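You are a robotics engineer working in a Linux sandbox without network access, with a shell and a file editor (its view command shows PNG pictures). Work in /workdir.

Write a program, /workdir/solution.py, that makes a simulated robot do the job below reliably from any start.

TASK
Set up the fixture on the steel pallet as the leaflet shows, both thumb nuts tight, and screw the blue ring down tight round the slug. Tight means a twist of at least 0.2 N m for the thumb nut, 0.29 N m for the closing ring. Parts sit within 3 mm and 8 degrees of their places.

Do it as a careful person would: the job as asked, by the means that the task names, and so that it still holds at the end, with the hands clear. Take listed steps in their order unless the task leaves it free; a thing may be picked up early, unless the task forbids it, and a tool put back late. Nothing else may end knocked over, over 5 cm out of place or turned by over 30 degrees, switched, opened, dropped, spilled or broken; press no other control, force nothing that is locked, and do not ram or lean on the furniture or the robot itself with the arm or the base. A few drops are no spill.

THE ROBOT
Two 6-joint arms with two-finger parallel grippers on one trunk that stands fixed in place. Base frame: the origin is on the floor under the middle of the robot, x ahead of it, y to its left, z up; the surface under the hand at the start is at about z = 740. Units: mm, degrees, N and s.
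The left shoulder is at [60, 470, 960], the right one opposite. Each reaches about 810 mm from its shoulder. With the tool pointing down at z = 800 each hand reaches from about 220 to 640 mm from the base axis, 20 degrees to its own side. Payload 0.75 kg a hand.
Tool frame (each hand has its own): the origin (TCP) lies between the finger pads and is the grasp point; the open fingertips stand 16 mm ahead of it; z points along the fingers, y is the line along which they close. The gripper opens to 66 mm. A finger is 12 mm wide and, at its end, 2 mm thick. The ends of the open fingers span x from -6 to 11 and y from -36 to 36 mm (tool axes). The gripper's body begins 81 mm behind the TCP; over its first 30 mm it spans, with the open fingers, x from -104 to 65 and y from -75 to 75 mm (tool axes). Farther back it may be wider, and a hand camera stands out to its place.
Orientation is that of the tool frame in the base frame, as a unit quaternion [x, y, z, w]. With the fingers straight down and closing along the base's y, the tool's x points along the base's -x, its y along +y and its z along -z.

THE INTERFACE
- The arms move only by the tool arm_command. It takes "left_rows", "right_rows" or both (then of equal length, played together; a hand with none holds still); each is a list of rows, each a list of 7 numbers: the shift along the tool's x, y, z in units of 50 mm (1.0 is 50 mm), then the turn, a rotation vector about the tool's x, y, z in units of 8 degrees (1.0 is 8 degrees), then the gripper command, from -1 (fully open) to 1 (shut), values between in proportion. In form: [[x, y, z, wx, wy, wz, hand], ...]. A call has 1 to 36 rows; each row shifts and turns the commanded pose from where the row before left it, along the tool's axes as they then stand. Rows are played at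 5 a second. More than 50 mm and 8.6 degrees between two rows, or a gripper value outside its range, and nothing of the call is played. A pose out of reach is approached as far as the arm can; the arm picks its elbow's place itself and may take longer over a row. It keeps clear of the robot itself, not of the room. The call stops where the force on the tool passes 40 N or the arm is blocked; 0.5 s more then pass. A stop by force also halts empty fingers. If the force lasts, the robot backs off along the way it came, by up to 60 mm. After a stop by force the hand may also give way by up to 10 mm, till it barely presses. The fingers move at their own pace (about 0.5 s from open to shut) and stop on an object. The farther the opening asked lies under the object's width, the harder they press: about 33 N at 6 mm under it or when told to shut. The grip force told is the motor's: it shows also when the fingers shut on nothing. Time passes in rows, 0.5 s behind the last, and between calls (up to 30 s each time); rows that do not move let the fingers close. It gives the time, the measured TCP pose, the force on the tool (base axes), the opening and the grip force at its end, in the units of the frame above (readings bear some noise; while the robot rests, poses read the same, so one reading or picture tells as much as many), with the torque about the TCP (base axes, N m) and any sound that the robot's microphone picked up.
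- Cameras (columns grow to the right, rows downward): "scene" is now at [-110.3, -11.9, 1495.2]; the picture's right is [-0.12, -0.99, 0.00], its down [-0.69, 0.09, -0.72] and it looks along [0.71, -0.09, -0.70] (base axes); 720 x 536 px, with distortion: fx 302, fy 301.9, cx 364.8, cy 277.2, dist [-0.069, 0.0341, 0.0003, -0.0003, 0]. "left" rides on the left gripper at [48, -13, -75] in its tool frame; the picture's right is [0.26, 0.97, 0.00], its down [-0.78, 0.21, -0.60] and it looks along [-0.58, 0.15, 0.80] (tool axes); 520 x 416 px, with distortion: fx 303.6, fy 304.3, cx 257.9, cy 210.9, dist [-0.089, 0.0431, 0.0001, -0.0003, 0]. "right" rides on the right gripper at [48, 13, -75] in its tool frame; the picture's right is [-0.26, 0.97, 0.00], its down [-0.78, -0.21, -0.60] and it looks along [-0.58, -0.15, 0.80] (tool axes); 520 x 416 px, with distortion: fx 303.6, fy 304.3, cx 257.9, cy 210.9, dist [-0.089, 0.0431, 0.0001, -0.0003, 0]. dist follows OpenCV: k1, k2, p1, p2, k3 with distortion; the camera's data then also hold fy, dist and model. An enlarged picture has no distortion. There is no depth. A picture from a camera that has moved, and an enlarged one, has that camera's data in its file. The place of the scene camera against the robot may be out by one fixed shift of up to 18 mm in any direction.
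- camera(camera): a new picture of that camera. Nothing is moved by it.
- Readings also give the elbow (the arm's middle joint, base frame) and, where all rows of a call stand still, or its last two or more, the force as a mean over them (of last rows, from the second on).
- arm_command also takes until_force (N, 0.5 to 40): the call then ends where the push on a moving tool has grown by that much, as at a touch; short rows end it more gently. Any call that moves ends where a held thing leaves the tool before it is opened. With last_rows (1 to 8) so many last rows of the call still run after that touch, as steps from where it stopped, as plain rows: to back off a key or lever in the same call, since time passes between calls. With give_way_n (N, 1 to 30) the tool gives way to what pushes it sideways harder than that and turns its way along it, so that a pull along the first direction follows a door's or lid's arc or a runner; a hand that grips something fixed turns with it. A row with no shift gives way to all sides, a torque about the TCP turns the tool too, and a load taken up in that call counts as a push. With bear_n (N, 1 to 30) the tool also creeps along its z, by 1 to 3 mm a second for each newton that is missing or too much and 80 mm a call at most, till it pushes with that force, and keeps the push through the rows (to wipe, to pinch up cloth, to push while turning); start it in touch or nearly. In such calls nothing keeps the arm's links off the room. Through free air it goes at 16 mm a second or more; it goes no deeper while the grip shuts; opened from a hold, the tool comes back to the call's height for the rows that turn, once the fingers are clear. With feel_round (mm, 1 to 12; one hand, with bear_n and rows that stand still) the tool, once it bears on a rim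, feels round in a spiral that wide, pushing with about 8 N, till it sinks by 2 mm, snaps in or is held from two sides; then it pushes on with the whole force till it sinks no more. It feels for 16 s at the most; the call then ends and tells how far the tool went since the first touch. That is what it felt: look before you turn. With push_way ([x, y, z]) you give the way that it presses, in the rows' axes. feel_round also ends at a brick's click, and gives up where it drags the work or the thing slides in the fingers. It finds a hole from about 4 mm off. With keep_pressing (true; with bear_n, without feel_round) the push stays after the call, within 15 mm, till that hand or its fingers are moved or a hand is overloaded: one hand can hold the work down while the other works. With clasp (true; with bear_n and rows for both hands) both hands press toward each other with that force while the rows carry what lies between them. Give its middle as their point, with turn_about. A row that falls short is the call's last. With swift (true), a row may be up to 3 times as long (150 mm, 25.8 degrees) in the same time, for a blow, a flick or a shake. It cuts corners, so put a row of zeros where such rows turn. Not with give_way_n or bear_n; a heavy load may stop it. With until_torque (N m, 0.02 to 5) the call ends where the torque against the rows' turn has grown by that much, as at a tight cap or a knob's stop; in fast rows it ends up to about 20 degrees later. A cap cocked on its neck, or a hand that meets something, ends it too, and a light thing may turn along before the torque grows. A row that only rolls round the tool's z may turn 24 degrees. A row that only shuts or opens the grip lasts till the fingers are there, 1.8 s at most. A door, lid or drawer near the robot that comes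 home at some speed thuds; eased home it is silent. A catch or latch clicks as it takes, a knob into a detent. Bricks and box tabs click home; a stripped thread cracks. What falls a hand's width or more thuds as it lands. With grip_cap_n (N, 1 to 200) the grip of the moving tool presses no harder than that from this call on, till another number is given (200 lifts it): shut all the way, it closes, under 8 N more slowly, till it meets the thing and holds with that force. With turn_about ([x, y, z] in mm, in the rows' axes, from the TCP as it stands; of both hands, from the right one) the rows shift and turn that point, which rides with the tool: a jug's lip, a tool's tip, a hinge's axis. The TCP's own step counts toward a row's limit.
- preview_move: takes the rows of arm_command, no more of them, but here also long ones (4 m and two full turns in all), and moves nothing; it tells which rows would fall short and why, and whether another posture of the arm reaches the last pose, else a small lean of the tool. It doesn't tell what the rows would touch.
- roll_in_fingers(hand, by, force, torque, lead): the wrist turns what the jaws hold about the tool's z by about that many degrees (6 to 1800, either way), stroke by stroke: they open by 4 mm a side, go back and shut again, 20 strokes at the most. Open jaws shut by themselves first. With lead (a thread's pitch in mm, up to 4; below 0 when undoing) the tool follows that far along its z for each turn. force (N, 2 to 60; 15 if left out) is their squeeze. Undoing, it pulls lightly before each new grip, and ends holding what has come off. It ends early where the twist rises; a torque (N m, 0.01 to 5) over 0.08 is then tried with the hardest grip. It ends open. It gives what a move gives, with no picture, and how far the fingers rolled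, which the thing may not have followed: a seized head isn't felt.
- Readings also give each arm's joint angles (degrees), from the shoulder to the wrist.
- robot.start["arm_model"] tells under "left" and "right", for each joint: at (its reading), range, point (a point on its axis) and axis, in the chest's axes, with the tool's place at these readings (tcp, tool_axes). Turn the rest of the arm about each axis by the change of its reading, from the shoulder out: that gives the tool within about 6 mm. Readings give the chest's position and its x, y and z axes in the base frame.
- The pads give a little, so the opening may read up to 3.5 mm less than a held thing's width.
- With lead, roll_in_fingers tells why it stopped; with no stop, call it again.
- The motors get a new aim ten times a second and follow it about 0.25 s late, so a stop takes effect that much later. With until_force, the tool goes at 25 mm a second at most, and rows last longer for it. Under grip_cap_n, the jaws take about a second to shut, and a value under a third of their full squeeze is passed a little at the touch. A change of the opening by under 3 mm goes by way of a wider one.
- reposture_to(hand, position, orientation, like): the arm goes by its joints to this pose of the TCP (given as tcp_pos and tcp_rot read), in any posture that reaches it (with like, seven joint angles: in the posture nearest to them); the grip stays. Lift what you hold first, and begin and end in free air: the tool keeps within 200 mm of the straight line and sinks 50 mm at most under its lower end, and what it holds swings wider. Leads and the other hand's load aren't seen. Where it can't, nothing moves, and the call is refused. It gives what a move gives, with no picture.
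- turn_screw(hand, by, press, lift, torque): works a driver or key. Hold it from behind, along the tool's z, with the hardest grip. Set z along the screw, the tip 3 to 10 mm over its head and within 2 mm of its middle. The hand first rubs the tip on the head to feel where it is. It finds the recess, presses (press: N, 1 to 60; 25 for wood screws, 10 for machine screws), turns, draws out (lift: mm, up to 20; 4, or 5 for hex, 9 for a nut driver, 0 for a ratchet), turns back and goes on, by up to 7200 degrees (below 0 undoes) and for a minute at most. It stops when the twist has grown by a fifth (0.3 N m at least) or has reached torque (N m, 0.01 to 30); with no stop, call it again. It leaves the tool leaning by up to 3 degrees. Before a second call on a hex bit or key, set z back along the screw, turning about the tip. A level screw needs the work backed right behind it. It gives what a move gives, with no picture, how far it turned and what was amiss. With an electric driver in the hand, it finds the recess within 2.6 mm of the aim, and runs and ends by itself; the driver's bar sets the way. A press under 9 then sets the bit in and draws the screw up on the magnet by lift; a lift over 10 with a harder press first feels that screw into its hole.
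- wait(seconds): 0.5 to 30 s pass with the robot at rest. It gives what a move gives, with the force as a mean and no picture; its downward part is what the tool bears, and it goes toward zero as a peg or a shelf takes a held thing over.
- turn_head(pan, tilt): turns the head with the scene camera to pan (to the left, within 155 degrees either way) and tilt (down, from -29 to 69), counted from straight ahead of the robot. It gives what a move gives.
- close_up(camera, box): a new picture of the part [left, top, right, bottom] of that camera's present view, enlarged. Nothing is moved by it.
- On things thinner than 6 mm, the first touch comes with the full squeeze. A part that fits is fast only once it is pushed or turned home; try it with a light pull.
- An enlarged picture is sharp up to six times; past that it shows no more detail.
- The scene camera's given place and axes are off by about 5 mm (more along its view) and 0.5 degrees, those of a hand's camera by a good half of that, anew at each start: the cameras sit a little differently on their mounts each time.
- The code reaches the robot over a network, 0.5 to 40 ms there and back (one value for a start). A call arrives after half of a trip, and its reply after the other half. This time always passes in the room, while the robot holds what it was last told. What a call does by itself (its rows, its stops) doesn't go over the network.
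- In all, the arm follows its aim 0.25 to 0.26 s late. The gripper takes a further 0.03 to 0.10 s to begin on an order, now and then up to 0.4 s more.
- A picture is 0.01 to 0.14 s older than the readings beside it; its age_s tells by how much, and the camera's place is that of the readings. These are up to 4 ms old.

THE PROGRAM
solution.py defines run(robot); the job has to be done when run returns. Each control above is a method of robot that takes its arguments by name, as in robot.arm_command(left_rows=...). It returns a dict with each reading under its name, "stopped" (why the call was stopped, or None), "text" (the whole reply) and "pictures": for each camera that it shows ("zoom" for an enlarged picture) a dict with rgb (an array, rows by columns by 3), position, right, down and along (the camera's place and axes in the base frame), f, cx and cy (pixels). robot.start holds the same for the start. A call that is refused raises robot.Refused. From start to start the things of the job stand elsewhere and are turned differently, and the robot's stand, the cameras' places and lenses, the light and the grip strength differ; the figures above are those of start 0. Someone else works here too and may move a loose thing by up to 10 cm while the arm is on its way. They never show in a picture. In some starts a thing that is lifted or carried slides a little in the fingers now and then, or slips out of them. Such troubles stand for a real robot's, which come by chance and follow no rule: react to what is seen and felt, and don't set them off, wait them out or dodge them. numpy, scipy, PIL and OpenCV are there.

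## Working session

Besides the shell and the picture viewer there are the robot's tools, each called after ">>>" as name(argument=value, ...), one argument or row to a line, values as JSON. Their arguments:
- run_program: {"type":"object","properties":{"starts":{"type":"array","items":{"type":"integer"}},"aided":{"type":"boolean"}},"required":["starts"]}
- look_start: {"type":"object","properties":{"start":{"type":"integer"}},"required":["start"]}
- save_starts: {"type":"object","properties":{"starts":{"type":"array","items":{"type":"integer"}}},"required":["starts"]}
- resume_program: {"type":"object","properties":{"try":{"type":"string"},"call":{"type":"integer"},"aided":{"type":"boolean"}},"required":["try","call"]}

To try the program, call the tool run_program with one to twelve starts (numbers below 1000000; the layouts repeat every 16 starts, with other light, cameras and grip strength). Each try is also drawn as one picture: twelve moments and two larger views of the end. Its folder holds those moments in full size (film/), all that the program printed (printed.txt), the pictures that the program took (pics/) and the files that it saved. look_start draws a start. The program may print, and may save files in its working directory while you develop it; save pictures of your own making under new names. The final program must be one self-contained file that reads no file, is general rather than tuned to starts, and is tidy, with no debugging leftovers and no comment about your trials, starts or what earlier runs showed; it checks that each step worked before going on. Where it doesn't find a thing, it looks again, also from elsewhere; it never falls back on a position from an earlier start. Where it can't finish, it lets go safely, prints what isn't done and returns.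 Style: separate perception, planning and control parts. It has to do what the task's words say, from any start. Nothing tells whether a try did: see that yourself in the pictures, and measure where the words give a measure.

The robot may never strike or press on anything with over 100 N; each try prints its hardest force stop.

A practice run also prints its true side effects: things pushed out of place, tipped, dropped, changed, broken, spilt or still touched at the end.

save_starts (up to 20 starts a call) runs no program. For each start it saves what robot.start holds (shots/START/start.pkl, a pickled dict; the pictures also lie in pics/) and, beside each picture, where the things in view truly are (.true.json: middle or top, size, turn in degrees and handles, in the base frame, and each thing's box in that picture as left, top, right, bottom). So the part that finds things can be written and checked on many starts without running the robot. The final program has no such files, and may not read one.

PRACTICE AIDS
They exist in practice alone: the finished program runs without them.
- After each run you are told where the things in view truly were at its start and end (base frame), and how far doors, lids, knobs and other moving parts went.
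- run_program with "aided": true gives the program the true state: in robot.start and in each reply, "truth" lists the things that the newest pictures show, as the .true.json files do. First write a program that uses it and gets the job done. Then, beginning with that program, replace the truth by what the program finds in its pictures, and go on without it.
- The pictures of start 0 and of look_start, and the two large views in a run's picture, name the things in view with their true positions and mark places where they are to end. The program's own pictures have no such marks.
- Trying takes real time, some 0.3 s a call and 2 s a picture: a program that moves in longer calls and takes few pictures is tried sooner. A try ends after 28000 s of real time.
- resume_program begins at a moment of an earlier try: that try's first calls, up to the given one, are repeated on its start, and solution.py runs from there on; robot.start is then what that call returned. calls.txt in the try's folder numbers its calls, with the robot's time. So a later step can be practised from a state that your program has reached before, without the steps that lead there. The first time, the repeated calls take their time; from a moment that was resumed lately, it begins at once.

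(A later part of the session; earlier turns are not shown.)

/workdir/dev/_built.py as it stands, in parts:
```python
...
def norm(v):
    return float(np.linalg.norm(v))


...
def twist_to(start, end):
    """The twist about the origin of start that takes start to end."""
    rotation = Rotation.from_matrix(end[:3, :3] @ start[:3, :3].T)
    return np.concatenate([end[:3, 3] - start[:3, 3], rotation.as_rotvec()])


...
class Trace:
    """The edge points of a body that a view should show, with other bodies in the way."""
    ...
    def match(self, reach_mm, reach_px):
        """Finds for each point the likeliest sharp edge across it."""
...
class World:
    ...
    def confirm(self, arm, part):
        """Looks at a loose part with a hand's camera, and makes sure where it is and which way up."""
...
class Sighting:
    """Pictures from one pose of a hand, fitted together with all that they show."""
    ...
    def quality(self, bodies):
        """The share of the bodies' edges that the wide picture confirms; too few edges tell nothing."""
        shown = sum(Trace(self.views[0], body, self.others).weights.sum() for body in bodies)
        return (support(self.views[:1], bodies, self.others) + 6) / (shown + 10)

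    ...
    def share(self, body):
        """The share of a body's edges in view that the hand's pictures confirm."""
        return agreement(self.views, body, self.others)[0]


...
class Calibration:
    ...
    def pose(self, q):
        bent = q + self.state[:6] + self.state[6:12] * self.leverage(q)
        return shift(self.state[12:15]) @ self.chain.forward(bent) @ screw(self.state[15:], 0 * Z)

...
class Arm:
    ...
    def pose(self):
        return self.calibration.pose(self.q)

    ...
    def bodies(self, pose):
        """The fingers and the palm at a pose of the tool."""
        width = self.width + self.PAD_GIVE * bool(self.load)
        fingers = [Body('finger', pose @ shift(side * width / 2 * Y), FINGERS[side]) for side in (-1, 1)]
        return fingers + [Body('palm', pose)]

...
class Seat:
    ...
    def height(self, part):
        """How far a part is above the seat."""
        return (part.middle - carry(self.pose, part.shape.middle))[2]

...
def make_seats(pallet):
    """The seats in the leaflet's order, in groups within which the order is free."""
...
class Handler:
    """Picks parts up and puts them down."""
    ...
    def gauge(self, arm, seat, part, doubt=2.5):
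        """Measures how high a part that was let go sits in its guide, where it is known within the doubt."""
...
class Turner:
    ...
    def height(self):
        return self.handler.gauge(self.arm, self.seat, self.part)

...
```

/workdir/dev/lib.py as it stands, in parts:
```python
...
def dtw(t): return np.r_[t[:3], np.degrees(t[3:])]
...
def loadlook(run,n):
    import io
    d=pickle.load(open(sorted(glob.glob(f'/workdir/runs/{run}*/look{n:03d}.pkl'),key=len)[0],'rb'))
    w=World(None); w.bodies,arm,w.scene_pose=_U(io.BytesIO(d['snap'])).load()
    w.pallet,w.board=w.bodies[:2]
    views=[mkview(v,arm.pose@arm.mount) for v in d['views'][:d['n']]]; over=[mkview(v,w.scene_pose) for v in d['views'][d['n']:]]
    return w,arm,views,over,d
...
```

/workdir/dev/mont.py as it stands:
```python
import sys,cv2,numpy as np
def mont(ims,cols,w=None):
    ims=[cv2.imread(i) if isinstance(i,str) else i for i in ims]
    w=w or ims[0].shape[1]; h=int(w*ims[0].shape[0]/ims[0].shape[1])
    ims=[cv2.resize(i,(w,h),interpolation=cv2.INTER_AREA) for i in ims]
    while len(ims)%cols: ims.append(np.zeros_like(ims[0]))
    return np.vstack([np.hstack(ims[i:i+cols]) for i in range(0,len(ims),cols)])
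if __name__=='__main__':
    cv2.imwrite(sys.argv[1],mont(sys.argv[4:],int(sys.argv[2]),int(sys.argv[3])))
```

```bash
cd /workdir; cat dev/hooks.py; cat dev/lib.py; cat dev/t48.py; sed -n 1,140p src/a_geometry.py
```

```text
# ---------------- dev hooks
import pickle, time, os, sys
np.set_printoptions(precision=2, suppress=True, linewidth=200)
TXT = open('log.txt', 'w'); REC = []; NCALL = [0]; T0 = time.time()
def say(*a): print(*a, file=TXT, flush=True)
def dtw(t): return np.r_[t[:3], np.degrees(t[3:])]
TN = {'steel pallet':'pallet','dowel pin':'pin','riser plate':'riser','chuck body':'chuck','soft jaw':'jaw','slim aluminium slug':'slug','thumb nut':'nut','closing ring':'ring'}
TRUTH = []; OFF = [None]
def terr(b, since, w):
    ts = [t for n, t in TRUTH if n >= since and TN[t['name']] == b.kind]
    if OFF[0] is None:
        ps = [t for n, t in TRUTH if TN[t['name']] == 'pallet']
        if ps: OFF[0] = np.array(ps[-1]['centre']) - w.pallet.middle
    if not ts or OFF[0] is None: return ''
    t = min(ts, key=lambda t: norm(t['centre'] - b.middle - OFF[0])); e = b.middle + OFF[0] - t['centre']; a = angle_between(b.axis, Z)
    da = min(abs(a - t['tilt']), abs(180 - a - t['tilt']))
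    return f"!{e.round(0).astype(int)}t{a:.0f}/{t['tilt']}" if norm(e) > 2.5 or da > 3 else ''
TIME_CAP = 1600
class Spy:
    def __init__(s, r): s.r = r; s.start = r.start; s.Refused = r.Refused; s.t = s.t0 = r.start.get('t', 0)
    def __getattr__(s, n):
        def f(**kw):
            if s.t - s.t0 > TIME_CAP: raise RuntimeError('dev time cap')
            r = getattr(s.r, n)(**kw); NCALL[0] += 1; s.t = r.get('t', s.t)
            for t in r.get('truth') or []:
                if t['name'] in TN: TRUTH.append((NCALL[0], t))
            if n not in ('close_up',):
                REC.append((n, kw, {k: v for k, v in r.items() if k not in ('pictures', 'truth')}))
                if r.get('stopped') or n not in ('arm_command', 'turn_head') or 'ound' in r['text'] or 'heard' in r['text']:
                    say('   CALL', NCALL[0], n, {k: v for k, v in kw.items() if 'rows' not in k}, '|', ' / '.join(l for l in r['text'].split('\n') if not l.startswith(('left_', 'right_', 'chest', 'head', 'truth')))[:500])
            return r
        return f
def _draw(view, bodies, others, k=1):
    im = np.ascontiguousarray(cv2.resize(view.rgb[..., ::-1], None, fx=k, fy=k))
    for b in bodies:
        t = Trace(view, b, others)
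        if len(t):
            t.match(0.3, 1.2)
            for p, s in zip(t.pixels, t.strength):
                cv2.circle(im, tuple(int(x) for x in ((p + .5) * k - .5) * 16), 14, (0, 255, 0) if s > 0.25 else (0, 0, 255), -1, cv2.LINE_AA, 4)
    return im
class _P(pickle.Pickler):
    light = False
    def persistent_id(s, o):
        if isinstance(o, type) and globals().get(o.__name__) is o and o.__name__ not in ('Rotation',): return ('class', o.__name__)
        if isinstance(o, Shape):
            for k, v in SHAPES.items():
                if v is o: return ('shape', k)
        if isinstance(o, View): o._maps = {}; o.__dict__.pop('edges', None); o._padded = (None, None)
        if s.light and isinstance(o, Link): return ('link', json.dumps({k: v for k, v in o.reading.items() if 'width' in k}))
def dumps(o, light):
    import io
    f = io.BytesIO(); p = _P(f); p.light = light; p.dump(o); return f.getvalue()
import json
_look = World.look; NLOOK = [0]; LOOKS = []
def look(self, arm, focus, *a, **kw):
    since = NCALL[0] + 1; t = time.process_time(); before = arm.pose; hold = arm.hold; snap = dumps((self.bodies, arm, self.scene_pose), True)
    s = _look(self, arm, focus, *a, **kw); NLOOK[0] += 1; t = time.process_time() - t
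    say(f'   look{NLOOK[0]} c{NCALL[0]} t{self.link.robot.t:.0f}', arm.side[0], 'd', dtw(twist_to(before, arm.pose)).round(1), f'q{s.quality(s.things):.2f}',
        ' '.join(f'{b.kind}{s.share(b):.2f}{terr(b, since, self)}' for b in s.things + [arm.load] * bool(arm.load) if norm(b.middle - focus) < 45 or b is arm.load),
        *(('hold', dtw(twist_to(hold, arm.hold)).round(1)) if arm.load else ()), f'{t:.1f}s')
    ims = [_draw(v, s.things + s.gripper[:2] + [arm.load] * bool(arm.load), s.others) for v in s.views + s.overhead]
    cv2.imwrite(f'look{NLOOK[0]:03d}.jpg', np.hstack([cv2.resize(i, (int(i.shape[1] * 417 / i.shape[0]), 417), interpolation=cv2.INTER_AREA) for i in ims]), [cv2.IMWRITE_JPEG_QUALITY, 88])
    pickle.dump(dict(call=NCALL[0], snap=snap, focus=focus, n=len(s.views), pose=arm.pose, kw={k: (self.bodies.index(v) if isinstance(v, Body) else v) for k, v in kw.items()},
                     views=[(cv2.imencode('.jpg', v.rgb, [cv2.IMWRITE_JPEG_QUALITY, 97])[1], v.f, v.centre) for v in s.views + s.overhead]), open(f'look{NLOOK[0]:03d}.pkl', 'wb'))
    return s
World.look = look
_survey = World.survey; NSURV = [0]
def survey(self, view, seats=()):
    t = time.process_time(); since = NCALL[0] - 12; _survey(self, view, seats); NSURV[0] += 1
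    say(f'SURVEY{NSURV[0]} c{NCALL[0]} {time.process_time() - t:.0f}s', ' '.join(f'{b.kind}{b.seen:.2f}{terr(b, since, self)}' for b in self.bodies if b.loose or b.kind in ('holder', 'pallet')), 'missing', self.missing())
    cv2.imwrite(f'survey{NSURV[0]}.jpg', _draw(view, self.bodies, self.bodies)); cv2.imwrite(f'survey{NSURV[0]}_raw.jpg', view.rgb[..., ::-1], [cv2.IMWRITE_JPEG_QUALITY, 97])
    pickle.dump((view.f, view.centre, view.pose, [(b.kind, b.pose, b.loose) for b in self.bodies], [t for n, t in TRUTH if n >= since]), open(f'survey{NSURV[0]}.pkl', 'wb'))
World.survey = survey
_complete = Job.complete
def complete(self, seats):
    checkpoint(seats[0].kind, self); _complete(self, seats)
if os.environ.get('X') is None: Job.STEPS_PER_GROUP = 10
Job.complete = complete
_follow = Arm.follow; MOVES = []
def follow(self, path, *a, **kw):
    q0 = self.q
    r = _follow(self, path, *a, **kw)
    MOVES.append((self.side, q0, np.array(path), self.q, kw))
    if VERBOSE: say(f'      go c{NCALL[0]} n{len(path)}', 'dq', path[-1] - q0, 'err', self.q - path[-1], 'mm', twist_to(self.chain.forward(path[-1]), self.chain.forward(self.q))[:3], 'F', self.link.reading[self.side + '_contact_force'])
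    return r
Arm.follow = follow
VERBOSE = False
def checkpoint(name, obj):
    link = obj.link; robot = link.robot; link.robot = None
    open(f'ck_{name}_{NCALL[0]}.pkl', 'wb').write(dumps((obj, {k: v for k, v in robot.start.items() if k != 'truth'}, NCALL[0]), False))
    link.robot = robot; say('CHECKPOINT', name, NCALL[0])
def restore(path, robot):
    class U(pickle.Unpickler):
        def persistent_load(s, p): return globals()[p[1]] if p[0] == 'class' else SHAPES[p[1]]
    obj, start, NCALL[0] = U(open(path, 'rb')).load()
    obj.link.robot = robot; robot.start = start
    return obj
def run(robot):
    import traceback
    try: main(Spy(robot))
    except Exception: say(traceback.format_exc()); print(traceback.format_exc()[-600:])
    finally:
        pickle.dump(dict(rec=REC, truth=TRUTH, moves=MOVES), open('log.pkl', 'wb')); print('real', round(time.time() - T0), 'cpu', round(time.process_time()))
import glob,sys,pickle,json,time
sys.path.insert(0,'/workdir/dev')
for _f in sorted(glob.glob('/workdir/src/[a-z]_*.py')):
    exec(compile(open(_f).read(),_f,'exec'))
from mont import mont
np.set_printoptions(precision=2,suppress=True,linewidth=170)
def undist(p):
    if 'dist' not in p: return p
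    K=np.array([[p['f'],0,p['cx']],[0,p['fy'],p['cy']],[0,0,1]]); K2=K.copy(); K2[1,1]=p['f']
    return dict(p,rgb=cv2.undistort(p['rgb'],K,np.array(p['dist']),None,K2))
def draw(view,bodies,others=None,k=1,img=None,col=None):
    im=cv2.resize(view.rgb[...,::-1],None,fx=k,fy=k,interpolation=cv2.INTER_CUBIC) if img is None else img
    for b in bodies:
        t=Trace(view,b,bodies if others is None else others)
        if not len(t): continue
        t.match(0.3,1.2)
        for p,s,o in zip(t.pixels,t.strength,t.offsets):
            cv2.circle(im,tuple(int(x) for x in ((p+.5)*k-.5)*16),16,col or ((0,255,0) if s>0.25 else (0,0,255)),-1,cv2.LINE_AA,4)
    return im
def loadlog(run): return pickle.load(open(glob.glob(f'/workdir/runs/{run}*/log.pkl')[0],'rb'))
def readpose(r,h): return frame(Rotation.from_quat(r[h+'_tcp_rot']).as_matrix(),r[h+'_tcp_pos'])
def truth(s):
    th={}
    for c in ['scene','left','right']:
        for t in json.load(open(f'/workdir/shots/{s%16}/pics/000_{c}.true.json'))['things']: th[(t['name'],tuple(t['centre']))]=t
    return list(th.values())
def survey_views(s):
    L=pickle.load(open(glob.glob(f'/workdir/runs/00[56]_start{s}/log.pkl')[0],'rb'))
    return [View(r['pictures']['zoom']) for n,k,r in L if n=='close_up']

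def dtw(t): return np.r_[t[:3], np.degrees(t[3:])]
def say(*a): print(*a)
class _Obj: pass
class _U(pickle.Unpickler):
    def persistent_load(s,p):
        if p[0]=='link': o=_Obj(); o.reading=json.loads(p[1]); return o
        return globals()[p[1]] if p[0]=='class' else SHAPES[p[1]]
def loadck(path): return _U(open(glob.glob('/workdir/runs/'+path)[0],'rb')).load()[0]
def mkview(v,pose):
    R=pose[:3,:3].T; return View(dict(rgb=cv2.imdecode(v[0],1),f=v[1],cx=v[2][0],cy=v[2][1],right=R[0],down=R[1],along=R[2],position=pose[:3,3]))
def loadlook(run,n):
    import io
    d=pickle.load(open(sorted(glob.glob(f'/workdir/runs/{run}*/look{n:03d}.pkl'),key=len)[0],'rb'))
    w=World(None); w.bodies,arm,w.scene_pose=_U(io.BytesIO(d['snap'])).load()
    w.pallet,w.board=w.bodies[:2]
    views=[mkview(v,arm.pose@arm.mount) for v in d['views'][:d['n']]]; over=[mkview(v,w.scene_pose) for v in d['views'][d['n']:]]
    return w,arm,views,over,d
def show(s,path='/workdir/v/a.png'):
    ims=[draw(v,s.things+s.gripper[:2]+[s.arm.load]*bool(s.arm.load),s.others) for v in s.views+s.overhead]
    im=np.hstack([cv2.resize(i,(int(i.shape[1]*417/i.shape[0]),417),interpolation=cv2.INTER_AREA) for i in ims])
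    if path: cv2.imwrite(path,im)
    return im
def loadsurvey(run,n):
    f,c,pose,bs,tr=pickle.load(open(glob.glob(f'/workdir/runs/{run}/survey{n}.pkl')[0],'rb'))
    R=pose[:3,:3].T; rgb=cv2.imread(glob.glob(f'/workdir/runs/{run}/survey{n}_raw.jpg')[0])[...,::-1].copy()
    return View(dict(rgb=rgb,f=f,cx=c[0],cy=c[1],right=R[0],down=R[1],along=R[2],position=pose[:3,3])),bs,tr
def desc(plan):
    if plan.arm is None: return 'NONE'
    ln=lambda p: angle_between((p@plan.grasp.pose)[:3,2],-Z); sl=lambda p: plan.arm.chain.slack(plan.arm.calibration.bare(p@plan.grasp.pose))
    return f'{plan.arm.side} cost {plan.cost:.1f} lean {plan.grasp.lean} depth {plan.grasp.depth} tool {ln(plan.start):.0f},{ln(plan.end):.0f} slack {sl(plan.start):.0f},{sl(plan.end):.0f} seat {bool(plan.seat)} end {plan.end[:3,3]} {plan.end[:3,2]}'
# replay all looks with the current Sighting; report those whose result differs from the log or is poor: t48.py RUN..
from lib import *
import re
for d in sorted(sum((glob.glob(f'/workdir/runs/{a}*/') for a in sys.argv[1:]),[])):
    run=d.split('/')[-2]
    for l in open(d+'log.txt'):
        m=re.match(r'\s+look(\d+) c\d+ t\d+ (\w) d \[(.*?)\] q([\d.]+) (.*)',l)
        if not m: continue
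        v=np.array(m[3].split(),float); q=float(m[4])
        if q<0.68 or norm(v[:3])>5:
            w,arm,views,over,dd=loadlook(run+'/',int(m[1])) if 0 else loadlook(run,int(m[1])); k=dd['kw'].get('suspect'); b=arm.pose
            s=Sighting(w,arm,views,over,None if k is None else w.bodies[k]); v2=dtw(twist_to(b,arm.pose)); q2=s.quality(s.things)
            if norm(v2[:3]-v[:3])>2 or abs(q2-q)>.06: print(run,m[1],v,q,'->',v2.round(1),f'{q2:.2f}',flush=True)
print('done')
"""Builds the slug fixture on the steel pallet with two soft arms.

The file has five parts: geometry (poses and part models), perception (fitting the
models to pictures), control (driving the arms), planning (grasps and paths) and the
job itself. Lengths are in mm, angles in degrees unless a name says otherwise.
"""
import functools
import itertools

import cv2
import numpy as np
from scipy.spatial import ConvexHull
from scipy.spatial.transform import Rotation


class Setback(Exception):
    """A step did not work."""


# =====================================================================================
# GEOMETRY
# =====================================================================================

X, Y, Z = np.eye(3)


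def unit(v):
    v = np.asarray(v, float)
    return v / np.maximum(np.linalg.norm(v, axis=-1, keepdims=True), 1e-12)


def norm(v):
    return float(np.linalg.norm(v))


def frame(rotation=None, origin=(0, 0, 0)):
    pose = np.eye(4)
    if rotation is not None:
        pose[:3, :3] = rotation
    pose[:3, 3] = origin
    return pose


def shift(x, y=None, z=None):
    return frame(origin=x if y is None else (x, y, z))


def turn(axis, angle, about=(0, 0, 0)):
    rotation = cv2.Rodrigues(unit(axis) * np.radians(angle))[0]
    return frame(rotation, np.asarray(about) - rotation @ about)


def inverse(pose):
    return frame(pose[:3, :3].T, -pose[:3, :3].T @ pose[:3, 3])


def carry(pose, points):
    return np.asarray(points) @ pose[:3, :3].T + pose[:3, 3]


def screw(twist, about):
    """The motion of a twist (shift, rotation vector in radians) about a point."""
    rotation = cv2.Rodrigues(np.asarray(twist[3:], float))[0]
    return frame(rotation, about + twist[:3] - rotation @ about)


def twist_to(start, end):
    """The twist about the origin of start that takes start to end."""
    rotation = Rotation.from_matrix(end[:3, :3] @ start[:3, :3].T)
    return np.concatenate([end[:3, 3] - start[:3, 3], rotation.as_rotvec()])


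def between(start, end, share):
    return screw(share * twist_to(start, end), start[:3, 3]) @ start


def gap(start, end):
    """Distance and angle between two poses."""
    twist = twist_to(start, end)
    return norm(twist[:3]), np.degrees(norm(twist[3:]))


def angle_between(a, b):
    return float(np.degrees(np.arccos(np.clip(unit(a) @ unit(b), -1, 1))))


def swing(a, b, about=(0, 0, 0)):
    """The smallest turn that takes direction a to direction b."""
    axis = np.cross(a, b)
    if norm(axis) < 1e-9:
        axis = np.cross(a, X if abs(unit(a)[0]) < 0.9 else Y)
    return turn(axis, angle_between(a, b), about)


def bearing(v):
    return float(np.degrees(np.arctan2(v[1], v[0])))


def heading(angle):
    return np.array([np.cos(np.radians(angle)), np.sin(np.radians(angle)), 0.0])


def wrapped(angle, period=360.0):
    return (angle + period / 2) % period - period / 2


def spread(shift_mm, turn_deg):
    """Standard deviations of a twist, from one or three numbers for each half."""
    return np.concatenate([np.broadcast_to(shift_mm, 3), np.radians(np.broadcast_to(turn_deg, 3))])


class Solid:
    """A convex piece, bounded by planes and perhaps by an upright cylinder, perhaps bored."""

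    def __init__(self, normals, offsets, bevel=0.4, centre=(0, 0), outer=None, inner=None):
        self.normals, self.offsets = np.array(normals, float), np.array(offsets, float)
        self.bevel, self.centre, self.outer, self.inner = bevel, np.array(centre, float), outer, inner

    def distance(self, points):
        """A lower bound of the distance from the piece, below zero inside."""
        result = (points @ self.normals.T - self.offsets).max(-1)
        if self.outer:
            radius = np.linalg.norm(points[..., :2] - self.centre, axis=-1)
            result = np.maximum(result, radius - self.outer)
            if self.inner:
                result = np.maximum(result, self.inner - radius)
        return result

    def _within(self, starts, ways, radius):
        rel = starts[:, :2] - self.centre
        a = np.maximum((ways[:, :2] ** 2).sum(1), 1e-9)
        b = (rel * ways[:, :2]).sum(1)
        root = np.sqrt(np.maximum(b * b - a * ((rel ** 2).sum(1) - radius ** 2), 0))
        return (-b - root) / a, (-b + root) / a

    def blocks(self, starts, eye, grow):
        """Which of the points the piece, grown by so much, hides from the eye."""
        ways = eye - starts
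        slope = ways @ self.normals.T
        slope[np.abs(slope) < 1e-9] = 1e-9
```

```bash
cd /workdir/dev; cat > t49.py <<'EOF'
# replay confirm for looks: how much does the part's pose turn about its own axis?  t49.py RUN n..
from lib import *
run=sys.argv[1]
for n in map(int,sys.argv[2:]):
    w,arm,views,over,d=loadlook(run,n)
    part=w.bodies[d['kw']['suspect']]; p0=part.pose
    w.look=lambda *a,**k: Sighting(w,arm,views,over,part)
    try: w.confirm(arm,part)
    except Setback as e: print(e)
    t=twist_to(p0,part.pose)
    print(n,part.kind,gap(p0,part.pose),'spin',np.degrees(t[3:]@p0[:3,2]))
EOF
python3 t49.py 035_start142 39 40 41 42 43 44 45 46; grep -n "ROUND_KINDS" ../src/*
```

```text
39 nut (1.4129678247935769, np.float64(10.559215977556903)) spin 10.34938072326005
40 nut (0.5298482457742298, np.float64(10.195751657209893)) spin -10.030465623190256
41 nut (0.052273284774176275, np.float64(11.681453285240613)) spin -11.676936829773462
42 nut (0.08656393870589818, np.float64(9.548991944764081)) spin 9.517551085096615
43 nut (0.17023157007378537, np.float64(9.890842519625389)) spin 9.836582069333469
44 nut (0.20711184026809318, np.float64(13.432607802937364)) spin 13.365237695495049
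45 nut (0.3777140248732141, np.float64(9.479319788394356)) spin -9.415724467514062
46 nut (0.142458896170827, np.float64(12.031289284527745)) spin -12.02993051084003
../src/b_models.py:12:ROUND_KINDS, PLATES = ('pin', 'slug', 'nut', 'ring'), ('riser', 'chuck')
../src/c_vision.py:35:        turns = np.abs((self.pose[:3, :3] * other.pose[:3, :3]).sum(0))[2 * (self.kind in ROUND_KINDS):]
../src/d_survey.py:70:    if kind in ROUND_KINDS:
../src/e_world.py:273:        for step in [0] if part.kind in ROUND_KINDS else range(-3, 4):
../src/h_plan.py:73:    step = 15 if kind in ROUND_KINDS else 360 if kind == 'jaw' else 180
../src/h_plan.py:181:        yaws = (0,) if part.kind in ROUND_KINDS else (0, 90, 45, 135)
```

```bash
cd /workdir; cat src/g_arm.py; sed -n 28,48p runs/035_start116/log.txt | cut -c1-260
```

```text
class Calibration:
    """A Kalman filter for where a tool truly is, given its joint readings.

    Its state holds joint offsets, the joints' sag under the arm's own weight, a shift of the
    arm's base and a twist of the tool.
    """

    SIGMA = np.r_[[0.7, 0.7, 1.0, 2.6, 2.6, 2.8], [0.3, 0.3, 0.5, 0.8, 0.8, 0.3], [10, 10, 4], spread(1.0, 0.5)]

    def __init__(self, chain):
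        self.chain = chain
        self.state, self.covariance = np.zeros(21), np.diag(self.SIGMA ** 2)

    def doubted(self):
        """A copy that is nearly as unsure as at first."""
        other = Calibration(self.chain)
        other.state, other.covariance = self.state, self.covariance + 0.6 * other.covariance
        return other

    def leverage(self, q):
        """How hard a weight at the hand bends each joint, about 1 at the most."""
        return -self.chain.jacobian(q, back=90)[2] / np.radians([1, 550, 300, 110, 110, 1e6])

    def pose(self, q):
        bent = q + self.state[:6] + self.state[6:12] * self.leverage(q)
        return shift(self.state[12:15]) @ self.chain.forward(bent) @ screw(self.state[15:], 0 * Z)

    def bare(self, poses):
        """Poses of the tool, less the errors at both ends of the chain."""
        return shift(-self.state[12:15]) @ poses @ inverse(screw(self.state[15:], 0 * Z))

    def solve(self, pose):
        """The joint readings at which the tool is truly at this pose."""
        pose = self.bare(pose)
        offsets = self.state[:6] + self.state[6:12] * self.leverage(self.chain.solve(pose) - self.state[:6])
        return np.clip(self.chain.solve(pose, offsets[2]) - offsets, -Chain.LIMITS, Chain.LIMITS)

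    def sensitivity(self, q):
        joints = self.chain.jacobian(q)
        return np.hstack([joints, joints * self.leverage(q), np.eye(6)[:, :3], np.kron(np.eye(2), self.pose(q)[:3, :3])])

    def doubt(self, q):
        """The covariance of the tool's pose."""
        rows = self.sensitivity(q)
        return rows @ self.covariance @ rows.T + np.diag(spread(0.1, 0.03) ** 2)

    def learn(self, q, twist, covariance):
        """Takes in what a fit found, which began from doubt(q)."""
        before = self.doubt(q)
        gain = self.covariance @ self.sensitivity(q).T @ np.linalg.inv(before)
        self.state = self.state + gain @ twist
        self.covariance = self.covariance - gain @ (before - covariance) @ gain.T

    def loosen(self, variances):
        """Lets the joint offsets wander, as they do with travel and load."""
        self.covariance[range(6), range(6)] += variances


class Friction:
    """A Kalman filter for each joint: how far its aim is off, and by what play it trails the aim."""

    SCATTER = np.array([0.09, 0.15, 0.22, 0.12, 0.16, 0.14])
    SOFTNESS = np.array([0.3, 1.0, 0.6, 0.5, 0.6, 0.4])

    def __init__(self):
        self.play = np.array([0.10, 1.10, 0.30, 0.14, 0.18, 0.14])
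        self.covariance = np.zeros((6, 2, 2))
        self.covariance[:, 1, 1] = (0.25 * self.play) ** 2
        self.loosen(0.6)

    def loosen(self, degrees):
        self.covariance[:, 0, 0] += (degrees * self.SOFTNESS) ** 2

    def learn(self, way, misses):
        """Takes in by how much the joints that moved missed their goals; gives the errors of their aims."""
        rows = np.stack([np.abs(way), -way], 1)
        linked = np.einsum('jab,jb->ja', self.covariance, rows)
        gain = linked / ((rows * linked).sum(1) + self.SCATTER ** 2)[:, None]
        self.play = (self.play + gain[:, 1] * misses).clip(0.03, 1.8)
        self.covariance -= gain[:, :, None] * linked[:, None, :]
        self.covariance[:, 1, 1] += (0.03 * self.play * way) ** 2
        return gain[:, 0] * misses


class Arm:
    """One soft arm. Its aims lead the joints by their play in a move, and rest on them afterwards."""

    FULL_OPENING, PAD_GIVE = 66.0, 1.5

    def __init__(self, link, side):
        self.link, self.side = link, side
        self.chain = Chain(link.reading['arm_model'][side], link.CHEST)
        self.calibration, self.friction = Calibration(self.chain), Friction()
        self.q = self.read_joints(link.reading)
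        self.aim = self.q.copy()
        self.opening = self.FULL_OPENING
        self.load = self.hold = self.grip_width = None
        self.mount = inverse(self.chain.forward(self.q)) @ View(link.reading['pictures'][side]).pose

    # ---- state

    def read_joints(self, reading):
        """Joint angles from the coarse joint readings and the finer reading of the tool's pose."""
        q = self.chain.from_reading(reading[f'{self.side}_joint angles'])
        pose = frame(Rotation.from_quat(reading[f'{self.side}_tcp_rot']).as_matrix(), reading[f'{self.side}_tcp_pos'])
        weights = 1 / spread(0.12, 0.06)
        rows = np.vstack([self.chain.jacobian(q) * weights[:, None], np.eye(6) / 0.04])
        return q + np.linalg.lstsq(rows, np.r_[twist_to(self.chain.forward(q), pose) * weights, np.zeros(6)])[0]

    def refresh(self):
        q = self.read_joints(self.link.reading)
        self.calibration.loosen(0.0006 * np.abs(q - self.q) + 0.003 * np.minimum(np.abs(q - self.q), 1.0))
        self.q = q
        self.carry_load()

    def carry_load(self):
        if self.load:
            self.load.pose = self.pose @ self.hold

    @property
    def pose(self):
        return self.calibration.pose(self.q)

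    @property
    def width(self):
        return self.link.reading[f'{self.side}_gripper_width']

    @property
    def force(self):
        return np.array(self.link.reading[f'{self.side}_contact_force'])

    @property
    def twist(self):
        """The torque against a clockwise turn about the vertical."""
        return self.link.reading[f'{self.side}_torque'][2]

    def bodies(self, pose):
        """The fingers and the palm at a pose of the tool."""
        width = self.width + self.PAD_GIVE * bool(self.load)
        fingers = [Body('finger', pose @ shift(side * width / 2 * Y), FINGERS[side]) for side in (-1, 1)]
        return fingers + [Body('palm', pose)]

    # ---- motion

    def rows(self, aims):
        """Rows of arm_command that take the aim through these joint angles."""
        poses = [self.chain.forward(aim) for aim in [self.aim] + aims]
        rows = []
        for start, end in zip(poses, poses[1:]):
            distance, angle = gap(start, end)
            rolls = distance < 1e-6 and norm(start[:3, 2] - end[:3, 2]) < 1e-8
            count = int(max(distance / 48, angle / (23.5 if rolls else 7.8))) + 1
            stops = [between(start, end, k / count) for k in range(count + 1)]
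            for a, b in zip(stops, stops[1:]):
                twist = (twist_to(np.eye(4), inverse(a) @ b) / spread(50.0, 8.0)).round(7)
                rows.append([*map(float, twist), 1 - 2 * self.opening / self.FULL_OPENING])
        return rows

    def command(self, aims, **options):
        """Plays aims; gives why the arm stopped early, if it did."""
        rows, stopped = self.rows(aims), None
        while rows and not stopped:
            reply = self.link.call('arm_command', **{f'{self.side}_rows': rows[:36]}, **options)
            stopped = reply['stopped'] or ('a pose was out of reach' if 'out of reach' in reply['text'] else None)
            rows = rows[36:]
        self.aim = aims[-1]
        if stopped:
            self.forget_aim()
        return stopped

    def forget_aim(self):
        self.aim = self.q.copy()
        self.friction.loosen(1.0)

    def lead(self, path):
        """The aims that take the joints through a path, and the way that each joint moves last."""
        way, turned, aims = np.zeros(6), self.q, []
        for q in path:
            moves = np.where(way * (q - turned) > 0, True, np.abs(q - turned) > np.where(way, 0.1, 0.03))
            way, turned = np.where(moves, np.sign(q - turned), way), np.where(moves, q, turned)
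            aims.append(turned + way * self.friction.play)
        return aims, way, turned

    def follow(self, path, **options):
        """Takes the joints through a path in free air, a row for each point."""
        start = self.q
        aims, way, end = self.lead(path)
        stopped = self.command(aims + [aims[-1]] * (1 + (len(aims) > 1)) + [end], **options)
        if not stopped:
            self.friction.loosen(0.03 + 0.012 * np.abs(end - start).max())
            self.aim = self.aim + self.friction.learn(way, self.q - end) + 0.5 * (way == 0) * (self.q - end)
        return stopped

    def push(self, path, **options):
        """Like follow, but the arm may be held back on its way, and then keeps pushing."""
        aims = self.lead(path)[0]
        return self.command(aims + aims[-1:], **options)

    def relax(self):
        self.command([self.q])

    def line(self, goal, step, start=None):
        """The joints' path for a straight move of the tool, gentle at both ends."""
        start = self.pose if start is None else start
        distance, angle = gap(start, goal)
        return [self.calibration.solve(between(start, goal, share)) for share in eased(max(distance / step, angle / 5))]

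    def through(self, poses, step):
        """The joints' path through poses that lie close together, at an even pace."""
        joints = np.array([self.calibration.solve(pose) for pose in poses])
        gaps = np.array([gap(a, b) for a, b in zip(poses, poses[1:])]) / (step, 7)
        rows = np.cumsum(np.r_[0, np.c_[gaps, np.abs(np.diff(joints, axis=0)) / 7].max(1)])
        return list(np.array([np.interp(eased(rows[-1]) * rows[-1], rows, joint) for joint in joints.T]).T)

    def move(self, goal, step=25.0, **options):
        return self.follow(self.line(goal, step), **options)

    def dip(self, depth):
        """The joint angles after sinking by the shoulder alone, which leaves the other joints at rest."""
        return self.q + np.eye(6)[1] * depth / -self.chain.jacobian(self.q)[2, 1]

    def trim(self, goal, point, tolerance, axes, tries):
        """Brings the tool to a pose by as few joints as will do; gives the miss as a share of the tolerance.

        The miss is judged at a point that rides with the tool, along the columns of axes.
        """
        for attempt in range(2 * tries + 1):
            pose = self.pose
            judge = np.eye(6)
            judge[:3, 3:] = np.cross(carry(pose, point) - pose[:3, 3], np.eye(3))
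            judge[:3] = np.linalg.solve(axes, judge[:3])
            judge /= tolerance[:, None]
            miss, rows = judge @ twist_to(pose, goal), judge @ self.chain.jacobian(self.q)
            worst = max(norm(miss[:2]), *np.abs(miss[2:]))
            if worst < 1 + 0.6 * attempt / tries or attempt == 2 * tries or gap(pose, goal)[0] > 30:
                return worst
            options = []
            for chosen in np.array(list(itertools.product((0, 1), repeat=6))[1:]):
                used = rows * chosen
                change = np.linalg.solve(used.T @ used + 0.3 * np.eye(6), used.T @ miss)
                options.append((((miss - used @ change) ** 2).sum() + 0.6 * ((used * Friction.SCATTER) ** 2).sum(), change))
            if self.follow([self.q + min(options, key=lambda option: option[0])[1]]):
                return np.inf

    def set_opening(self, opening, **options):
        self.opening = float(np.clip(opening, 0, self.FULL_OPENING))
        self.command([self.aim], **options)


def eased(count):
    """Shares of a move of so many full steps, with shorter steps at both ends."""
    steps = np.ones(max(int(np.ceil(count)), 1))
    if count > 1.5:
        steps = np.r_[0.45, np.ones(int(np.ceil(count - 1.2))), 0.55, 0.2]
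    return np.cumsum(steps) / steps.sum()


class Link:
    """The robot, with its latest reading and both arms."""

    CHEST = np.array([0.0, 0.0, 960.0])

    def __init__(self, robot):
        self.robot, self.reading = robot, robot.start
        self.arms = [Arm(self, side) for side in ('left', 'right')]

    def call(self, name, **arguments):
        try:
            self.reading = getattr(self.robot, name)(**arguments)
        except self.robot.Refused as refusal:
            raise Setback(f'the robot refused a call: {refusal}') from refusal
        for arm in self.arms:
            arm.refresh()
        return self.reading

    def close_up(self, camera, zoom=1.0, way=Z):
        """An enlarged picture round a direction given in the camera's axes."""
        lens = self.robot.start['pictures'][camera]
        size = np.array(lens['rgb'].shape[1::-1])
        middle = np.array([lens['cx'], lens['cy']]) + lens['f'] * way[:2] / max(way[2], 1e-3)
        corner = (middle - size / zoom / 2).clip(0, size - size / zoom)
        box = [int(round(edge)) for edge in (*corner, *(corner + size / zoom))]
        return View(self.robot.close_up(camera=camera, box=box)['pictures']['zoom'])
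   sink riser 0.5 [-0.81  0.05] [-0.2 -0.2  1.6]
   look15 c102 t127 l d [ 0.2 -0.2 -0.4 -0.  -0.   0.1] q0.78 pallet0.93 board0.99 riser0.90 pin0.62 pin0.54 0.9s
   gauge 0.0 [-0.78  0.14] 0.1 0.90
CHECKPOINT chuck 102
PLAN chuck left cost 6.92 lean -55 depth 7 seat False [635.36 152.01 768.76] [0.34 0.01 0.94] [487.05 217.64 788.62] [ 0.43 -0.25  0.87]
   look16 c106 t136 l d [-0.8 -1.1 -0.4  0.1  0.1 -0.2] q0.86 chuck0.87 0.7s
   look17 c110 t140 l d [-0.1 -0.1 -0.1  0.  -0.  -0. ] q0.81 chuck0.80 0.5s
   look18 c118 t150 l d [ 0.1  0.2 -0.  -0.  -0.   0.1] q0.87 chuck0.79 hold [-0.1  0.3 -0.1  0.2 -0.2  0.4] 0.6s
PLAN chuck left cost 0.15 lean -5 depth 7 seat True [481.51 221.82 775.9 ] [-0.  0.  1.] [451.03  41.29 794.  ] [-0.  0.  1.]
   look19 c127 t162 l d [-0.2  0.   0.4 -0.  -0.   0. ] q0.48 chuck0.36![-5 -1 -1]t0/0 0.5s
   look20 c130 t166 l d [-0.  -0.  -0.1  0.  -0.  -0. ] q0.85 chuck0.87 0.2s
   look21 c137 t175 l d [ 0.   0.2  0.1  0.1 -0.  -0. ] q0.81 pallet0.90 chuck0.87 hold [ 0.   0.2 -0.1 -0.   0.1  0. ] 0.7s
   look22 c141 t178 l d [-0.1 -0.  -0.3 -0.  -0.  -0. ] q0.81 pallet0.97 riser0.82 chuck0.85 hold [ 0.   0.   0.1 -0.   0.   0. ] 0.7s
   enter chuck miss 0.9 from 2.6 to -5.5 [-0.36 -0.76] [-1.4  0.2 -1.9]
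   CALL 145 arm_command {'until_force': 14} | t: 185.1 / left joints allow a turn about the tool's z of: [170.0, -170.0] / stopped in row 8 (left hand): the force on the tool changed by as much as was asked; the commanded pose now lies on the row's line, as fa
   sink chuck 9.7 [ 0.8  -0.86] [-2.2  2.3  2.3]
   look23 c151 t189 l d [ 4.  -1.1  8.2  0.2  2.7  0.3] q0.68 pallet0.40 riser0.52 chuck0.75![ 2 -1  8]t3/0 2.0s
   gauge 8.6 [ 0.2  -0.74] 2.7 0.75
PLAN chuck left cost 0.11 lean -5 depth 7 seat True [452.14  40.41 820.74] [ 0.05 -0.    1.  ] [451.09  41.23 794.  ] [-0.  0.  1.]
   look24 c155 t194 l d [ 0.4 -0.1  0.3 -0.   0.   0. ] q0.71 pallet0.41 riser0.71 chuck0.84![ 2 -1  8]t3/0 0.8s
   look25 c159 t198 l d [-1.1  0.4 -0.2  0.1  0.1 -0.1] q0.76 pallet0.58 riser0.76 chuck0.87![ 3 -1  8]t3/0 1.0s
```

```bash
cd /workdir/dev; cat sub.py; cat > t50.py <<'EOF'
# replay a gauge look with/without suspect: t50.py RUN n kind
from lib import *
run,n,kind=sys.argv[1],int(sys.argv[2]),sys.argv[3]
for sus in (0,1):
    w,arm,views,over,d=loadlook(run,n)
    part=min([b for b in w.bodies if b.kind==kind],key=lambda b:norm(b.middle-d['focus'])); b0=arm.pose
    seat=min([s for g in make_seats(w.pallet) for s in g if s.kind==kind],key=lambda s:norm(s.pose[:3,3]-part.pose[:3,3]))
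    def look(*a,**k):
        s=Sighting(w,arm,views,over,part if sus else None); print('  q',s.quality(s.things),s.quality([b for b in s.things if b is not part]),[(b.kind,round(s.share(b),2)) for b in s.things]); return s
    w.look=look
    h=Handler(w); print(sus,'before',seat.height(part)); print(h.gauge(arm,seat,part), dtw(twist_to(b0,arm.pose)))
EOF
python3 t50.py 035_start116 23 chuck; grep -h "sink" ../runs/03[3-5]_*/log.txt | awk '{k=$2; h=$3; if (k=="nut"&&h>9.5|| k=="ring"&&h>7.5 || k!="nut"&&k!="ring"&&h>1.2) print}' | head -40
```

```text
def sub(p,a,b,n=1):
    p='/workdir/'+p; s=open(p).read(); assert s.count(a)>=1,(p,a); open(p,'w').write(s.replace(a,b) if n==0 else s.replace(a,b,n))
def cut(p,a,b,new):
    "replace from start of a up to start of b (None: end)"
    p='/workdir/'+p; s=open(p).read(); i=s.index(a); j=len(s) if b is None else s.index(b,i+1); open(p,'w').write(s[:i]+new+s[j:])
0 before 9.862063323524012
  q 0.6734957873776558 0.6181523408561241 [('pallet', np.float64(0.4)), ('board', np.float64(0.97)), ('holder', 0.0), ('riser', np.float64(0.52)), ('chuck', np.float64(0.75)), ('slug', 0.0), ('jaw', 0.0), ('nut', np.float64(0.63))]
   gauge 8.6 [ 0.21 -0.7 ] 2.7 0.75
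8.635820388779052 [ 3.97 -1.09  8.18  0.26  2.66  0.31]
1 before 9.862063323524012
  q 0.52686288458368 0.7361869695607709 [('pallet', np.float64(0.84)), ('board', np.float64(0.97)), ('holder', 0.0), ('riser', np.float64(0.47)), ('chuck', np.float64(0.37)), ('slug', 0.0), ('jaw', 0.0), ('nut', np.float64(0.68))]
   gauge -0.0 [-0.55  0.19] 0.2 0.70
-0.014428299468477235 [ 0.03  0.07  0.07  0.    0.01 -0.01]
   sink jaw 7.6 [-0.04  0.13] [-2.5 -3.2 -0.8]
   sink nut 15.4 [1.03 0.82] [-6.4 -5.6 10.6]
   sink nut 9.7 [0.63 0.6 ] [-6.3 -7.5  8.4]
   sink jaw 9.5 [0.34 0.83] [-4.9 -5.9  0.1]
   sink jaw 12.1 [ 1.69 -1.5 ] [-1.4 -0.5  4.1]
   sink jaw 11.7 [ 1.07 -1.52] [-1.1  0.9  2.7]
   sink pin 2.6 [ 0.88 -0.82] [-5.2  5.6  1.2]
   sink riser 1.7 [ 0.43 -0.78] [ 1.1 -1.7 -1.4]
   sink nut 11.0 [-0.07  0.55] [-1.8 -3.2  4.9]
   sink jaw 10.0 [ 1.96 -0.67] [-3.8  3.7 -1. ]
   sink jaw 9.8 [ 1.06 -0.14] [1.2 1.  5.4]
   sink pin 1.4 [-0.76  0.54] [-4.2 -5.   8. ]
   sink jaw 13.7 [-0.69  0.33] [-3.9 -3.4 -1.8]
   sink jaw 2.4 [-1.77  0.43] [-2.2 -2.4 -3.5]
   sink jaw 2.6 [0.96 0.34] [-1.3 -0.5  3.4]
   sink jaw 4.1 [ 2.68 -0.8 ] [2.1 3.  9.5]
   sink jaw 4.0 [ 2.73 -0.84] [-0.1 -0.5  9.1]
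   sink jaw 1.5 [ 3.13 -0.46] [-0.9 -1.1  6.6]
   sink ring 8.7 [1.79 1.11] [-0.6 -1.7  5.2]
   sink jaw 9.4 [ 1.7  -1.07] [ 0.5 -1.1  6.5]
   sink pin 3.7 [ 0.65 -0.64] [-5.7  7.2  1.3]
   sink jaw 1.6 [ 1.06 -1.38] [ 0.4 -1.7  2. ]
   sink jaw 10.5 [ 2.24 -1.44] [ 1.4 -0.5  6.5]
   sink slug 1.7 [-0.28 -1.49] [ 0.6 -1.1  1.7]
   sink nut 9.6 [0.53 0.06] [-1.  -3.1  4.8]
   sink nut 9.6 [0.74 0.28] [ -6.4 -10.5   9.3]
   sink jaw 10.9 [-0.09 -1.27] [-3.4 -2.4 -0.9]
   sink chuck 9.7 [ 0.8  -0.86] [-2.2  2.3  2.3]
   sink chuck 7.5 [ 3.18 -1.7 ] [-0.6  3.9  9.5]
   sink chuck 7.0 [ 4.08 -2.4 ] [ 1.3  1.9 15.2]
   sink chuck 6.5 [ 4.46 -2.79] [-4.2  6.9 12.3]
   sink jaw 4.3 [ 1.12 -0.61] [ 0.9 -2.3  2.8]
   sink ring 8.4 [0.99 0.94] [ 1.  -1.1  4.6]
   sink riser 4.0 [ 0.49 -0.93] [-1.5  4.1  6.9]
   sink riser 3.9 [ 0.64 -1.08] [ 3.1 -1.7  3.8]
   sink jaw 5.9 [ 5.48 -0.7 ] [1.6 0.2 6.6]
   sink jaw 9.9 [ 0.89 -0.8 ] [-5.4 -7.3 -1. ]
   sink riser 2.1 [ 0.53 -0.59] [ 1.1 -1.6  0.2]
   sink nut 10.6 [0.34 0.82] [-0.8 -0.8 -1.2]
   sink nut 9.6 [0.17 0.42] [4.7 6.4 5.8]
```

```bash
cd /workdir/dev; cat > t51.py <<'EOF'
# replay gauge looks: first search with all things (old) vs landmarks only (new).  t51.py RUN..
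from lib import *
import re
say=lambda *a: None
_search=Sighting.search; MODE=[None]
def search(self,cal,trials,bodies):
    return _search(self,cal,trials,[b for b in bodies if b is not MODE[0]])
Sighting.search=search
for d in sorted(sum((glob.glob(f'/workdir/runs/{a}*/') for a in sys.argv[1:]),[])):
    run=d.split('/')[-2]; L=open(d+'log.txt').read().split('\n')
    for i,l in enumerate(L[:-1]):
        m=re.match(r'\s+look(\d+) c',l)
        if not m or not L[i+1].startswith('   gauge') : continue
        prev=[x for x in L[max(0,i-4):i] if x.startswith('   sink')]
        if not prev: continue
        kind=prev[-1].split()[1]; out=[]
        for new in (0,1):
            w,arm,views,over,dd=loadlook(run,int(m[1]))
            part=min([b for b in w.bodies if b.kind==kind],key=lambda b:norm(b.middle-dd['focus'])); b0=arm.pose
            seat=min([s for g in make_seats(w.pallet) for s in g if s.kind==kind],key=lambda s:norm(s.pose[:3,3]-part.pose[:3,3]))
            MODE[0]=part if new else None; S=[]
            def look(*a,**k):
                S.append(Sighting(w,arm,views,over,part if new else None)); return S[0]
            w.look=look; h0=seat.height(part)
            try: h=Handler(w).gauge(arm,seat,part,part.sigma[2])
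            except Setback as e: h=np.nan
            shown=sum(Trace(views[0],b,S[0].others).weights.sum() for b in w.fixture)
            out.append((h,dtw(twist_to(b0,arm.pose)),S[0].share(part),shown))
        flag='<<<' if not abs(out[0][0]-out[1][0])<0.7 or norm(out[0][1][:3]-out[1][1][:3])>1 else ''
        print(run,m[1],kind,f'from {h0:.1f} old {out[0][0]:.1f} {out[0][2]:.2f} new {out[1][0]:.1f} {out[1][2]:.2f} shown {out[0][3]:.0f}',out[0][1][:3].round(1),out[1][1][:3].round(1),flag,flush=True)
print('done')
EOF
nproc; (timeout 550 python3 t51.py 035 > /tmp/g1.txt 2>&1 &  timeout 550 python3 t51.py 034 > /tmp/g2.txt 2>&1; wait); wc -l /tmp/g[12].txt; tail -n1 /tmp/g[12].txt; grep -h "<<<" /tmp/g[12].txt; cat /tmp/g[12].txt | awk '{s[$3]+=$13; n[$3]++; if(!($3 in m)||$13<m[$3])m[$3]=$13} END{for(k in s)print k,s[k]/n[k],m[k]}'
```

```text
2
  391 /tmp/g1.txt
  400 /tmp/g2.txt
  791 total
==> /tmp/g1.txt <==
done

==> /tmp/g2.txt <==
done
035_start116 23 chuck from 9.9 old 8.6 0.75 new 0.0 0.71 shown 112 [ 4.  -1.1  8.2] [0. 0. 0.] <<<
[0.36 0 
[-0.02 0 
[0.5 0 
 0 
[-0.69 0 
[-0.11 0 
[-0.78 0 
[0.27 0 
[ 0 
[-0.03 0 
[0.28 0 
[0.55 0 
[-0.21 0 
[0.73 0 
[-0.12 0 
[0.37 0 
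[0.38 0 
[-0.04 0 
[-0.22 0 
[0.56 0 
[0.47 0 
[1.3 0 
[0.39 0 
[-0.14 0 
[0.57 0 
[1.15 0 
[-0.05 0 
[-0.23 0 
[1.06 0 
[-0.41 0 
[0.75 0 
[-0.32 0 
nut 285.562 135
[-0.42 0 
[-0.51 0 
[1.16 0 
[0.85 0 
[1. 0 
[-0.15 0 
[-0.24 0 
[-0.52 0 
[0.68 0 
[-0.16 0 
[0.86 0 
[0.95 0 
[-0.25 0 
[-0.34 0 
[-0.61 0 
[-0.07 0 
jaw 510.7 443
chuck 133.3 75
[0.11 0 
[1.72 0 
[-0.26 0 
[-0.08 0 
[-0.44 0 
[-0.35 0 
ring 382.2 186
[0.88 0 
[-0.72 0 
[-0.63 0 
[1.64 0 
[-0.27 0 
[0.97 0 
[0.03 0 
[-0.09 0 
[0.79 0 
[-0.54 0 
[-0.18 0 
[-0.45 0 
[-0.1 0 
[0.31 0 
[-0.37 0 
[0.22 0 
[-0.55 0 
[-0.2 0 
[-0.19 0 
[-0.28 0 
[-0.46 0 
slug 437.3 281
riser 190.048 171
pin 157.405 80
[-0.47 0 
[0.05 0 
[0.23 0 
[-0.38 0 
[-0.56 0 
[-0.29 0 
[0.1 0 
[-0.92 0 
[0.32 0 
[0.99 0 
[-0.3 0 
[-0.74 0 
[-0.65 0 
[-0.4 0 
[0.42 0 
[-0.48 0 
[0.51 0 
[-0.39 0 
[0.33 0 
[0.06 0 
[-0.57 0 
[0.24 0 
[0.15 0 
[-0.49 0 
[-0.5 0 
[0.25 0 
[0.07 0 
[0.52 0 
[0.34 0 
[-0.58 0 
[0.16 0 
[-0.68 0 
[0.35 0 
[-0.59 0 
[0.44 0 
[0.26 0 
[-0.01 0 
```

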